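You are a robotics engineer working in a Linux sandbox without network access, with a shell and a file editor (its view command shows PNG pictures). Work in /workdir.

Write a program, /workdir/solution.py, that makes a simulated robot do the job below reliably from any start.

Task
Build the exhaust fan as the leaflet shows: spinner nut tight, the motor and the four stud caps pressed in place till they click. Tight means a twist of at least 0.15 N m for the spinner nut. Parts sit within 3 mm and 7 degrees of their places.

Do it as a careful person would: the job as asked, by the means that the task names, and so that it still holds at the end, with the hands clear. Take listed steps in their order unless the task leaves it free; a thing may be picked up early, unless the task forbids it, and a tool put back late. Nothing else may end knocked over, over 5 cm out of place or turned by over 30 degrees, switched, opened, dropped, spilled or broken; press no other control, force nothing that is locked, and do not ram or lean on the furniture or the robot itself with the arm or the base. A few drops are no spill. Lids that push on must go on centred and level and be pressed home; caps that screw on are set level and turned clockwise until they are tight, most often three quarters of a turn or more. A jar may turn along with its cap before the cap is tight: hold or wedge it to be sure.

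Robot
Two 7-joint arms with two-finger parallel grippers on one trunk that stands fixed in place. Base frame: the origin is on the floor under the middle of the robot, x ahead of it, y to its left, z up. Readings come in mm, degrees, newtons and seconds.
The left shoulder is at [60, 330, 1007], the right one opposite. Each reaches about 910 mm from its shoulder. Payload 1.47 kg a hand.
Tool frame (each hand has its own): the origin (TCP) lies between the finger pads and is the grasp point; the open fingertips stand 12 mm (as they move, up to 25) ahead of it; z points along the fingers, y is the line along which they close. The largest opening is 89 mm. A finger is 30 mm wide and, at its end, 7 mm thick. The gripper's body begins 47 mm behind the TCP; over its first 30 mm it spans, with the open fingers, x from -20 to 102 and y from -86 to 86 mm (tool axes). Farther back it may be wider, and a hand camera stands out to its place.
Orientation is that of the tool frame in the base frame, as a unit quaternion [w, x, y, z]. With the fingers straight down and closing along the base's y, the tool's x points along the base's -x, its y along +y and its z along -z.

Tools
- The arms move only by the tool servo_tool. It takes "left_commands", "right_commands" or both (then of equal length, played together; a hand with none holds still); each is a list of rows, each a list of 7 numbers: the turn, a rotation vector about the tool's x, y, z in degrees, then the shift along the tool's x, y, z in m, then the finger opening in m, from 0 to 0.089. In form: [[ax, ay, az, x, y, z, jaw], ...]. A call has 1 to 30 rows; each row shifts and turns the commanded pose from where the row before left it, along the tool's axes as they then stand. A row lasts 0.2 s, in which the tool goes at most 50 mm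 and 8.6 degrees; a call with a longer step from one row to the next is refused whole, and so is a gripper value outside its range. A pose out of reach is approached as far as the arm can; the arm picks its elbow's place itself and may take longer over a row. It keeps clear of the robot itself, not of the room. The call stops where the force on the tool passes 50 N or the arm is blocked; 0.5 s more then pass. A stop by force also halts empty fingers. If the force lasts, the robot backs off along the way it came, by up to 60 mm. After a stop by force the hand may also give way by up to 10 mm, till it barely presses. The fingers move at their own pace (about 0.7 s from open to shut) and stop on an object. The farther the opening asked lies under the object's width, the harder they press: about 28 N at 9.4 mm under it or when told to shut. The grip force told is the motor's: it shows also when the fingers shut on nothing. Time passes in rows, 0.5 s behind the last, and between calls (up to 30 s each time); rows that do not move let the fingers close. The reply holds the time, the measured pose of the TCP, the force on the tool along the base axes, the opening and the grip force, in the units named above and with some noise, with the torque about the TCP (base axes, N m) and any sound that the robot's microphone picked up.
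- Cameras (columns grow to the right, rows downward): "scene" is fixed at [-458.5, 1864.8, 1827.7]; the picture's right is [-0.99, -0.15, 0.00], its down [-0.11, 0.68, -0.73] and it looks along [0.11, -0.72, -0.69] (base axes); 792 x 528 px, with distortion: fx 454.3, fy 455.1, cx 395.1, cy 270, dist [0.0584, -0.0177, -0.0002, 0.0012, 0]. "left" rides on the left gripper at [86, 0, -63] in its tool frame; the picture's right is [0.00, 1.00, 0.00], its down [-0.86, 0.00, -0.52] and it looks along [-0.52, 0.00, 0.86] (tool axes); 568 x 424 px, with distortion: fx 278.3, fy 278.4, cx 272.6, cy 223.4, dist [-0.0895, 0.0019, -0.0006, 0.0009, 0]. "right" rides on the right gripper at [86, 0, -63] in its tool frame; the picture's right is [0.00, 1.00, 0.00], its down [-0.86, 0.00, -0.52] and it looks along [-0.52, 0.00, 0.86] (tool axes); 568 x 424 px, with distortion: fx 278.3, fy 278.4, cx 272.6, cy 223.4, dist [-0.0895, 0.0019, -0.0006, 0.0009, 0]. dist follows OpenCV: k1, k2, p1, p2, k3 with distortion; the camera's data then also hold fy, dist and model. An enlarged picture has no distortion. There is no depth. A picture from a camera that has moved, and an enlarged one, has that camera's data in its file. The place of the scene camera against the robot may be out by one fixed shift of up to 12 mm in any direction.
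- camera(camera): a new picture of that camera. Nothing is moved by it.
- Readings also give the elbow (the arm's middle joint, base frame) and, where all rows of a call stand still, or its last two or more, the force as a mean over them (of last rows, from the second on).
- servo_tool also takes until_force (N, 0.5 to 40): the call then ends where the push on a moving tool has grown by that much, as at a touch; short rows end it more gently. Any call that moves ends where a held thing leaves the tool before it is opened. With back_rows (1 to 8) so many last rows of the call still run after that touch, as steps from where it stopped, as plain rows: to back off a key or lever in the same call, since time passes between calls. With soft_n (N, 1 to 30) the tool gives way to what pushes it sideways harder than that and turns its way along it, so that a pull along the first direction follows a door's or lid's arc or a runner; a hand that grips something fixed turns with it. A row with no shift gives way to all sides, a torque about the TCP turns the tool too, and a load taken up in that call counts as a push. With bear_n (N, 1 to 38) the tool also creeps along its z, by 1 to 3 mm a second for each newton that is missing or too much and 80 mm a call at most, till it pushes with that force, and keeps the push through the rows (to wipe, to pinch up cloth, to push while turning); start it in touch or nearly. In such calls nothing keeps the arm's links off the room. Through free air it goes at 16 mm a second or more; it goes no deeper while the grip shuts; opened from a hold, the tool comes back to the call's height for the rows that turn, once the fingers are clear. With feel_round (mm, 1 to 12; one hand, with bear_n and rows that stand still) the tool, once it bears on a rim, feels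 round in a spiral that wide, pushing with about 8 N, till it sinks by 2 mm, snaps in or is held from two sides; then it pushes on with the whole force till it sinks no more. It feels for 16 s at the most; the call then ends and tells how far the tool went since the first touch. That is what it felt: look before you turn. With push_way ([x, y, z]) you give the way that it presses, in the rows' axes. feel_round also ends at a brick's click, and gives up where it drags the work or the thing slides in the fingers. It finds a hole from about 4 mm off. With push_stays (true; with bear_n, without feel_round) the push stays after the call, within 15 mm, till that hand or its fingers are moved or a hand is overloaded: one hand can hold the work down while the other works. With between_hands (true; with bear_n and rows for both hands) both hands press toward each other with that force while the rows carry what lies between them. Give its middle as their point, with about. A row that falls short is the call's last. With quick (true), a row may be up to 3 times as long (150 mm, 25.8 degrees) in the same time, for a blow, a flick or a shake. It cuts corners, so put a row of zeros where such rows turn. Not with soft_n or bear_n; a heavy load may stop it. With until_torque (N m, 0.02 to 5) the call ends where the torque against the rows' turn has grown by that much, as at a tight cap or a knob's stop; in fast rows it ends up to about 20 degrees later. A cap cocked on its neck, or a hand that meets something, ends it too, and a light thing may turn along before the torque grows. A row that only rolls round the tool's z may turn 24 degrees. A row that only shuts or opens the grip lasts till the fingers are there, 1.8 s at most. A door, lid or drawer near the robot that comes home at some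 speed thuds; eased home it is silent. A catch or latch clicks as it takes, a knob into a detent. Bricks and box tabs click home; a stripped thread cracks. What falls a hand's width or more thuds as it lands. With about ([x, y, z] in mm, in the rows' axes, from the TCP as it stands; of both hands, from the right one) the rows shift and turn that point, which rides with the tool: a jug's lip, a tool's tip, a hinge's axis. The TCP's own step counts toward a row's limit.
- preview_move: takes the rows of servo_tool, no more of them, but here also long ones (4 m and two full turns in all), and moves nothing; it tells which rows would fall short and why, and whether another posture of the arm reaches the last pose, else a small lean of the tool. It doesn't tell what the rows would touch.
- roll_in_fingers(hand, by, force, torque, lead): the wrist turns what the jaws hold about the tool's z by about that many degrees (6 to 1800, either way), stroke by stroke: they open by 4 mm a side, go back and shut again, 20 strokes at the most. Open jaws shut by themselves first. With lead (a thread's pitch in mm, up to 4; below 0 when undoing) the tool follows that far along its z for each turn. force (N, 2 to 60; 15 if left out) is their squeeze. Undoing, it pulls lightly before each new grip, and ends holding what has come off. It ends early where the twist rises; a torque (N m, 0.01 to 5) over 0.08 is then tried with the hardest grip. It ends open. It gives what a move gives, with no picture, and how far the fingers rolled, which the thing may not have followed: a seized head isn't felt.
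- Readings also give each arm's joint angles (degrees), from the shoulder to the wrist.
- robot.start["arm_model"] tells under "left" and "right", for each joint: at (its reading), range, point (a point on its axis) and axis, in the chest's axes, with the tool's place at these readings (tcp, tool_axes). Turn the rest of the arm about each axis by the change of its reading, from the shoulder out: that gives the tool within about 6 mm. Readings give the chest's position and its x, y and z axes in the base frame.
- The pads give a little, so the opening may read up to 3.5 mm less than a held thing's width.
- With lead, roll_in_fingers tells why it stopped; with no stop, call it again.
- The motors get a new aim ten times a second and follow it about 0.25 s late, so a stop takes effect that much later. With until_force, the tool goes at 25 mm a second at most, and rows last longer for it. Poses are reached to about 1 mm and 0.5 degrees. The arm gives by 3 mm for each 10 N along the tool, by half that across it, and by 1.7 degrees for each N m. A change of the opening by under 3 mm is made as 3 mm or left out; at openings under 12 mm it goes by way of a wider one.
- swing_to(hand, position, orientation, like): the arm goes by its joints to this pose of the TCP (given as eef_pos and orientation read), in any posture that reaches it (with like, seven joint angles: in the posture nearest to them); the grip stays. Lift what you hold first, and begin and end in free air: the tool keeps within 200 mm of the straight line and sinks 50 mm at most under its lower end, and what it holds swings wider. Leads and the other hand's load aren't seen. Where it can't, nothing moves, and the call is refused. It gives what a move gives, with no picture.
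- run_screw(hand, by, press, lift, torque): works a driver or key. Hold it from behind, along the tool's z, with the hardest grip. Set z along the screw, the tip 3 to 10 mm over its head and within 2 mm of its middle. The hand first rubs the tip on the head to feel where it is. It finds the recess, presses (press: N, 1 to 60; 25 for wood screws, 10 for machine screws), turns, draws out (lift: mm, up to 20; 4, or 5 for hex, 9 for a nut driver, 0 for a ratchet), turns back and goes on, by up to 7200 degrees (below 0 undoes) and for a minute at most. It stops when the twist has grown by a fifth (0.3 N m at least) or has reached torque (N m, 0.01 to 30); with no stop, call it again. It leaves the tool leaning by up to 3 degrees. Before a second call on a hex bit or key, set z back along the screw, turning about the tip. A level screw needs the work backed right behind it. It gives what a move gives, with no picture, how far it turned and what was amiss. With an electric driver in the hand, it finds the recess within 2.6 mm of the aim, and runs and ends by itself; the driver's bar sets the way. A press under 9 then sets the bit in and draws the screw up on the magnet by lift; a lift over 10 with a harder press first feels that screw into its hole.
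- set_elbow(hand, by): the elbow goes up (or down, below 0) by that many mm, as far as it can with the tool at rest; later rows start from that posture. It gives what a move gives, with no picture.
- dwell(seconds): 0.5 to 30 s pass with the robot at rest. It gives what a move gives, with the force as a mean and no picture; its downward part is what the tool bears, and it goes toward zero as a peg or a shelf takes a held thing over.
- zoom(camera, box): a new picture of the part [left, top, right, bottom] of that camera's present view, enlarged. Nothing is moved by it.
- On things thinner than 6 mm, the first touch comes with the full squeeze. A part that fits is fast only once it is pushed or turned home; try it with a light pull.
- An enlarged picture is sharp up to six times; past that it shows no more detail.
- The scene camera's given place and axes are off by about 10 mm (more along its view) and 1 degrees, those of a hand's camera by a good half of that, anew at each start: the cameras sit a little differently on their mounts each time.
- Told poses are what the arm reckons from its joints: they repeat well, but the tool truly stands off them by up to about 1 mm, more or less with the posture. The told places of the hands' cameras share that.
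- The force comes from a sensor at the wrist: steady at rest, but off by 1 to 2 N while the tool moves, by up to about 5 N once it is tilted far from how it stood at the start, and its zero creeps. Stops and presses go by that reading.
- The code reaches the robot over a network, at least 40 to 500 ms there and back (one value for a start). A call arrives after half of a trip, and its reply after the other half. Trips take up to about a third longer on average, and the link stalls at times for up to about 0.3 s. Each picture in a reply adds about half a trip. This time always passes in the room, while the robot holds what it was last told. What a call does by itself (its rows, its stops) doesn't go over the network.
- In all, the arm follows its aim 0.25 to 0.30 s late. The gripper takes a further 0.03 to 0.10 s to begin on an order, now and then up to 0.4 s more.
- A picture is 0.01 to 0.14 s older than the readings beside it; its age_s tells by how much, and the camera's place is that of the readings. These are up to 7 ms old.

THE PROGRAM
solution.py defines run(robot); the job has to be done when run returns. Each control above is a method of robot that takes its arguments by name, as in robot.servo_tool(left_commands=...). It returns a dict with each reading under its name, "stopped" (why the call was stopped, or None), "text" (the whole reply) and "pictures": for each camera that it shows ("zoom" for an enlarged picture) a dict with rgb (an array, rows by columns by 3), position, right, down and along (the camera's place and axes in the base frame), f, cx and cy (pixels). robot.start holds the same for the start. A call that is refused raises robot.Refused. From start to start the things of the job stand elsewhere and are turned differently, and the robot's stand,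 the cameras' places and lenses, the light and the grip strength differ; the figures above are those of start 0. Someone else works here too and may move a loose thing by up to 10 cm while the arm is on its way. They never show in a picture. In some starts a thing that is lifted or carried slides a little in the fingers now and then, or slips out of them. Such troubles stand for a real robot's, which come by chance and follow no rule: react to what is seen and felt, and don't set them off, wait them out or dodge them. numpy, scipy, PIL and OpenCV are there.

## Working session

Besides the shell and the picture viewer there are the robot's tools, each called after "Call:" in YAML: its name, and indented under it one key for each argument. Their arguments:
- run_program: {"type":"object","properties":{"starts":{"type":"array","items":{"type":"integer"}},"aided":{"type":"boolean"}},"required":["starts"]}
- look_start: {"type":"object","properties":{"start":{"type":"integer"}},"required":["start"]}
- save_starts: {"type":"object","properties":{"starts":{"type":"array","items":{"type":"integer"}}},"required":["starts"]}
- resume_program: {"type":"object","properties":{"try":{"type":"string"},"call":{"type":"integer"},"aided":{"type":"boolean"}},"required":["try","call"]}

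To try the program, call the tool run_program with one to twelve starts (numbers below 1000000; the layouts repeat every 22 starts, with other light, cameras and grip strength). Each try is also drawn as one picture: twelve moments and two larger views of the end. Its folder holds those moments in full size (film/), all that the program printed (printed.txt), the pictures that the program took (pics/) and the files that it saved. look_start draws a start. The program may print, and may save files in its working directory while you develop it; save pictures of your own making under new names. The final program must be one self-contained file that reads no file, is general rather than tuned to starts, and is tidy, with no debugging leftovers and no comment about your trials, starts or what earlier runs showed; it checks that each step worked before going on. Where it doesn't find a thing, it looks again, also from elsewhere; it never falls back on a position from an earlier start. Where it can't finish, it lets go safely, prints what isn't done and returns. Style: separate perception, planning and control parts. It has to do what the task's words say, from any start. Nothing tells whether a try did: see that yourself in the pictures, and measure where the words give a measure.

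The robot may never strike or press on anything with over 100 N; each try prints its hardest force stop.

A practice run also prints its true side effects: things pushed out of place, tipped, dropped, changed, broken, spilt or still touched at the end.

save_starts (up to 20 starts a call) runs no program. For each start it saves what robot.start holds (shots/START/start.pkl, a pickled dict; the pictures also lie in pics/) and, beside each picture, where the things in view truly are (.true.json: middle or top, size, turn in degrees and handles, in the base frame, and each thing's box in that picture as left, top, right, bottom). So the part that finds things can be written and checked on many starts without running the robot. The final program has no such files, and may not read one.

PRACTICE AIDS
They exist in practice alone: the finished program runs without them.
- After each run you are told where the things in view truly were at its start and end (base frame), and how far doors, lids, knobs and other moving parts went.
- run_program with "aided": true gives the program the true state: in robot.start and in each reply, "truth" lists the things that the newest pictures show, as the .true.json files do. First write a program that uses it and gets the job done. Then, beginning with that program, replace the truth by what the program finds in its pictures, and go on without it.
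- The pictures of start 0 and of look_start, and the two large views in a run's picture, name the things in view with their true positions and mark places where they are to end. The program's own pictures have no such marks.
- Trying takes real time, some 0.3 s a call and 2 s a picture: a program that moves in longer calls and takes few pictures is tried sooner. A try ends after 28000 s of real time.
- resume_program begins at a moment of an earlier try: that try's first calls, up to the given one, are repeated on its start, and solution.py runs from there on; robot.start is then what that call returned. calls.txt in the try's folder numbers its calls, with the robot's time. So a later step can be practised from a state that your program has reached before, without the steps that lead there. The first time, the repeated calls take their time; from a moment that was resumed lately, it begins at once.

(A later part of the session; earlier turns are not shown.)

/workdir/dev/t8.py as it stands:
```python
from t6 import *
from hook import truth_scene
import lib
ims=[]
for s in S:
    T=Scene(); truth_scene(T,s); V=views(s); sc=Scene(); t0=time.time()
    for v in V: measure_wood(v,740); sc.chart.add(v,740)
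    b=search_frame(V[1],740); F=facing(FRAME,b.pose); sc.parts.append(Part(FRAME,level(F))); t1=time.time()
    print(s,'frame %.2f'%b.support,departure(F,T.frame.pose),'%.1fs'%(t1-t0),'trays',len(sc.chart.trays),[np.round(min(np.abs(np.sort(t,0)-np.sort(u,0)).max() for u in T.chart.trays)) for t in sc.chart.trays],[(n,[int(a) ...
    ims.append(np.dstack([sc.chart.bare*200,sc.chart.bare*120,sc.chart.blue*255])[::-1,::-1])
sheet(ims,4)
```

View /tmp/v.png

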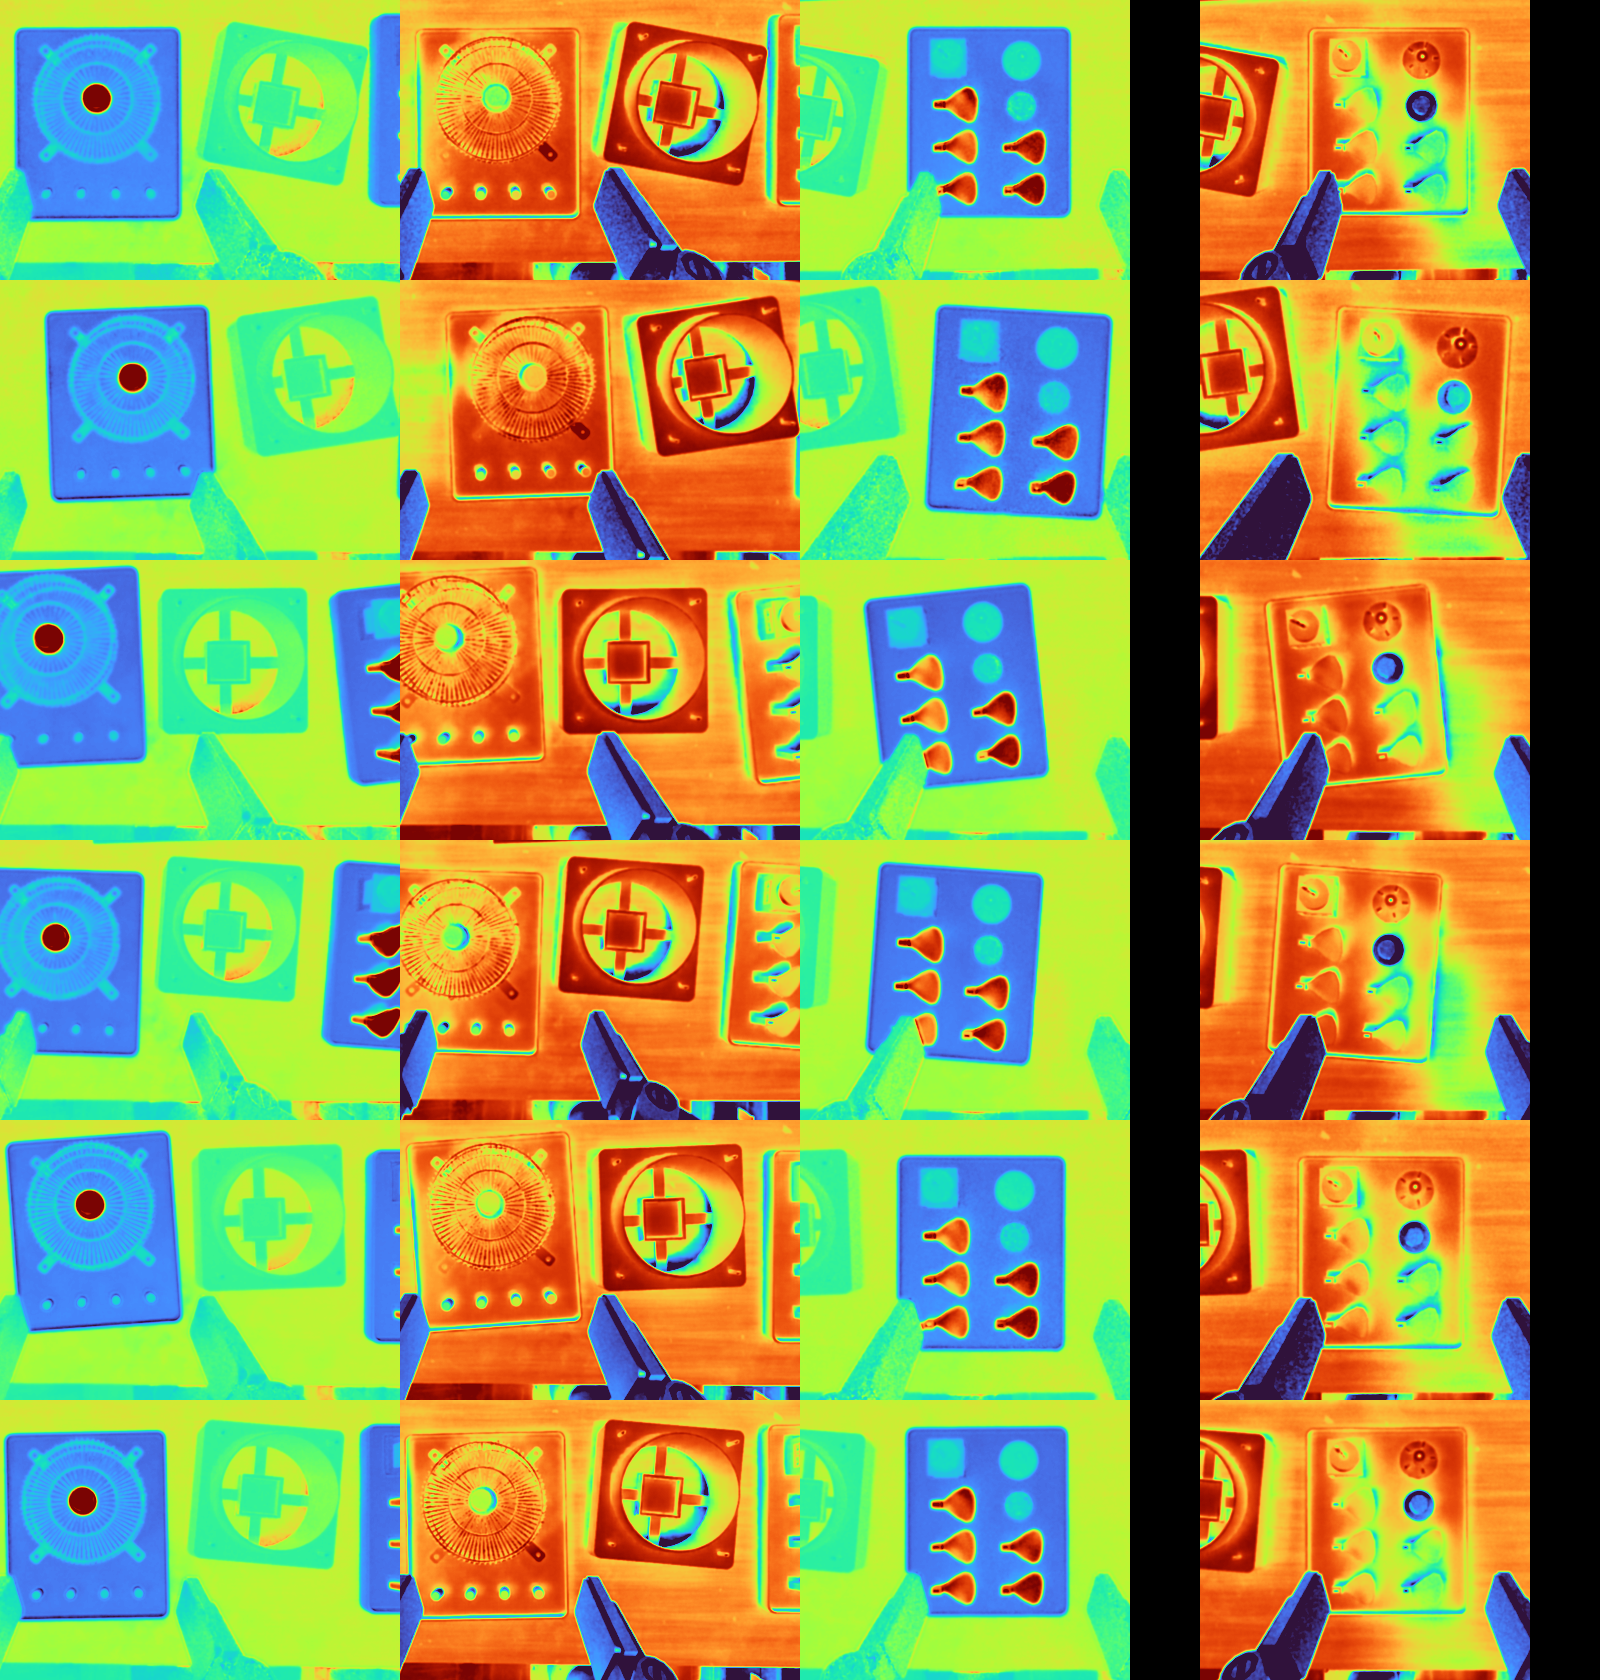

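```bash
cd /workdir/dev; cat /workdir/shots/*/pics/*.true.json | grep -o '"name": "[^"]*"' | sort | uniq -c; sed -n '/^def truth_scene/,/^def checkpoint/p' hook.py
```

```text
     72 "name": "blade hub"
     72 "name": "exhaust fan frame"
     45 "name": "guard tray"
    360 "name": "orange fan vane"
     72 "name": "spinner nut"
     72 "name": "square motor"
    288 "name": "stud cap"
     42 "name": "vane tray"
     72 "name": "wire guard"
def truth_scene(scene,start):
    T=list({(t['name'],*t['centre']):t for f in glob.glob(f'/workdir/shots/{start}/pics/*.true.json') for t in json.load(open(f))['things']}.values()); scene.table=740.; rims=[]
    for t in T:
        P=pose([*t['centre'][:2],744],t['yaw'])
        if t['name'] in KINDS:
            k=KINDS[t['name']]
            if k is VANE: P=P@pose([-24,0,0])
            if k is FRAME: P[2,3]=740
            scene.parts.append(Part(k,P))
        else:
            if 'tray' in t['name']: scene.chart.trays.append(np.float32(carry(P,oblong(t['size'][0]/2-2,t['size'][1]/2-2,0))[:,:2]))
    C=scene.chart.CELLS; scene.chart.bare[:]=(cKDTree(scene.obstacles()[:,:2]).query(C)[0]>4)&(C[...,0]>484)&np.array([[scene.chart.floor_at(c)==0 for c in r] for r in C])
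def checkpoint(B,name):
```

```bash
cd /workdir/dev; sed -i 's/np.round(min(np.abs(np.sort(t,0)-np.sort(u,0)).max() for u in T.chart.trays))/int(min([np.abs(np.sort(t,0)-np.sort(u,0)).max() for u in T.chart.trays]+[-1]*(len(T.chart.trays)<2)))/' t8.py; python t8.py
```

```text
1 frame 0.97 [ 0.4  -2.85  0.87 -0.04 -0.08  0.01] 1.6s trays 2 [-1, -1] [('L', [1486, 59]), ('L', [3737, 2968, 2214, 2186, 941, 845, 827, 285, 248, 243, 182, 164, 161, 148, 141, 134, 125, 88, 72, 50, 50]), ('R', [1803, 1742, 1651, 1616, 1476, 325, 159, 98]), ('R', [3074, 2718, 2213, 1897, 1537, 266, 128, 93, 51])]
2 frame 0.95 [-1.12 -0.25  0.44 -0.03  0.01  0.52] 1.4s trays 2 [-1, -1] [('L', [1463, 813, 235]), ('L', [5520, 3011, 2527, 1974, 1364, 1055, 460, 384, 329, 161, 158, 152, 152, 147, 129, 122, 101, 96, 94, 87, 80, 78, 66, 55, 50, 50, 50]), ('R', [1729, 1723, 1677, 1572, 1550, 588, 204, 190, 118, 96, 92, 90, 88, 72, 72, 54, 52]), ('R', [5873, 3031, 2758, 2450, 2257, 1848, 1580, 1080, 267, 227, 168, 166, 132, 98, 76])]
3 frame 0.97 [ 2.27 -0.38  0.96  0.01 -0.03 -0.05] 1.5s trays 2 [-1, -1] [('L', [1459]), ('L', [4440, 2450, 1725, 1480, 1376, 1041, 1034, 560, 418, 306, 297, 237, 230, 160, 160, 137, 134, 130, 130, 99, 99, 97, 74, 72, 69, 62, 51, 51]), ('R', [1796, 1665, 1648, 1567, 1564, 440, 98]), ('R', [3038, 3001, 2721, 2428, 1424, 290, 206, 93])]
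4 frame 0.89 [ 1.17 -2.83 -0.47 -0.02  0.03  0.08] 1.5s trays 2 [-1, -1] [('L', [1507, 1407, 1030, 717, 85]), ('L', [7002, 3201, 2566, 2188, 2100, 632, 603, 573, 407, 367, 251, 240, 166, 150, 148, 137, 111, 109, 98, 89, 78, 70, 59]), ('R', [1683, 1539, 1472, 1396, 1037, 968, 155, 62]), ('R', [5816, 2929, 2718, 2567, 1956, 1443, 457, 444, 417, 184, 135])]
5 frame 0.96 [ 0.68  1.73 -0.33 -0.    0.03  0.01] 1.5s trays 2 [-1, -1] [('L', [1452]), ('L', [6225, 2153, 2082, 1322, 897, 692, 344, 274, 179, 170, 157, 130, 116, 114, 114, 112, 112, 107, 85, 80, 71, 71, 71, 69, 58, 58]), ('R', [1750, 1710, 1703, 1521, 1510, 499, 259]), ('R', [6347, 5062, 3137, 2762, 1748, 1650, 1226, 528, 383, 90, 73, 70, 66])]
6 frame 0.95 [-0.19  1.04 -0.31 -0.03  0.   -0.26] 1.5s trays 2 [-1, -1] [('L', [2067, 1883, 1827, 1461, 137, 120, 117]), ('L', [7060, 3521, 1866, 898, 294, 292, 208, 191, 164, 142, 137, 132, 132, 122, 112, 110, 63]), ('R', [1770, 1677, 1624, 1479, 1020, 643, 140, 79]), ('R', [6704, 4643, 3011, 2829, 2734, 1824, 1661, 1588, 218, 140, 95, 79, 61])]
7 frame 0.96 [-1.05  0.75  0.2  -0.01  0.03 -0.29] 1.6s trays 2 [-1, -1] [('L', [1507]), ('L', [3175, 2722, 2464, 2364, 1714, 1265, 1263, 1170, 821, 535, 157, 150, 144, 139, 126, 113, 111, 111, 108, 88, 88, 82, 77, 77, 73, 62, 57, 53, 53]), ('R', [1813, 1651, 1635, 1615, 1571, 137, 108, 53]), ('R', [7070, 3005, 2691, 2067, 1542, 202, 171, 113, 73, 64])]
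8 frame 0.94 [ 1.18  1.4  -0.46 -0.02  0.02  0.29] 1.5s trays 2 [-1, -1] [('L', [2067, 1971, 1795, 1536, 454]), ('L', [7881, 3612, 2969, 2414, 1262, 1165, 625, 546, 370, 307, 291, 274, 272, 265, 195, 190, 160, 155, 140, 136, 127, 125, 114, 111, 107, 107, 98, 96, 85, 79, 72, 70, 63, 57]), ('R', [1721, 1570, 1480, 1449, 1319, 164, 120, 88]), ('R', [5153, 3475, 3215, 3020, 2762, 1510, 464, 422])]
9 frame 0.97 [ 1.31  0.73 -0.08 -0.03 -0.02  0.08] 1.5s trays 2 [7, 3] [('L', [1519, 136, 134, 104]), ('L', [6501, 2818, 2376, 660, 565, 421, 186, 154, 141, 125, 125, 123, 120, 118, 104, 84, 77, 61, 59, 59, 59, 50]), ('R', [1743, 1690, 1668, 1498, 1449, 910, 232, 201]), ('R', [5754, 3131, 2762, 1657, 1513, 1277, 218, 161, 103, 81, 81, 64, 59])]
10 frame 0.98 [-1.21  1.58 -0.48 -0.01  0.01  0.36] 1.6s trays 2 [-1, -1] [('L', [1507, 107]), ('L', [1885, 1633, 1497, 1222, 1164, 972, 823, 625, 585, 436, 312, 174, 170, 160, 139, 132, 83, 74, 74, 62, 51]), ('R', [1701, 1701, 1508, 1421, 1262, 257, 197, 107, 105]), ('R', [6974, 6690, 3132, 2701, 2360, 1952, 1746, 1387, 307, 212, 177, 127, 127, 100, 76, 71])]
14 frame 0.98 [ 1.06  0.37 -1.01 -0.03  0.05  0.43] 1.4s trays 2 [7, 9] [('L', [1451, 252, 234, 226, 210]), ('L', [3636, 2766, 2012, 1378, 950, 886, 870, 867, 234, 203, 137, 134, 132, 125, 120, 115, 104, 82, 82, 68, 61, 56, 52]), ('R', [1823, 1672, 1665, 1611, 1604, 314, 272, 173, 82]), ('R', [5429, 3014, 2746, 1482, 1444, 272, 164, 155, 89, 77, 70, 51])]
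18 frame 0.98 [-0.47  2.08  1.08 -0.06 -0.04 -0.38] 1.4s trays 2 [5, 10] [('L', [1548]), ('L', [3920, 2858, 1188, 860, 738, 367, 358, 345, 283, 278, 243, 238, 179, 172, 161, 143, 143, 141, 141, 137, 123, 112, 88, 84, 57]), ('R', [1728, 1681, 1663, 1651, 1613, 159, 112, 63]), ('R', [5142, 3201, 3100, 2839, 2822, 2135, 1609, 792, 317, 312, 246, 218, 162, 127, 87, 72, 70, 61, 51])]
```

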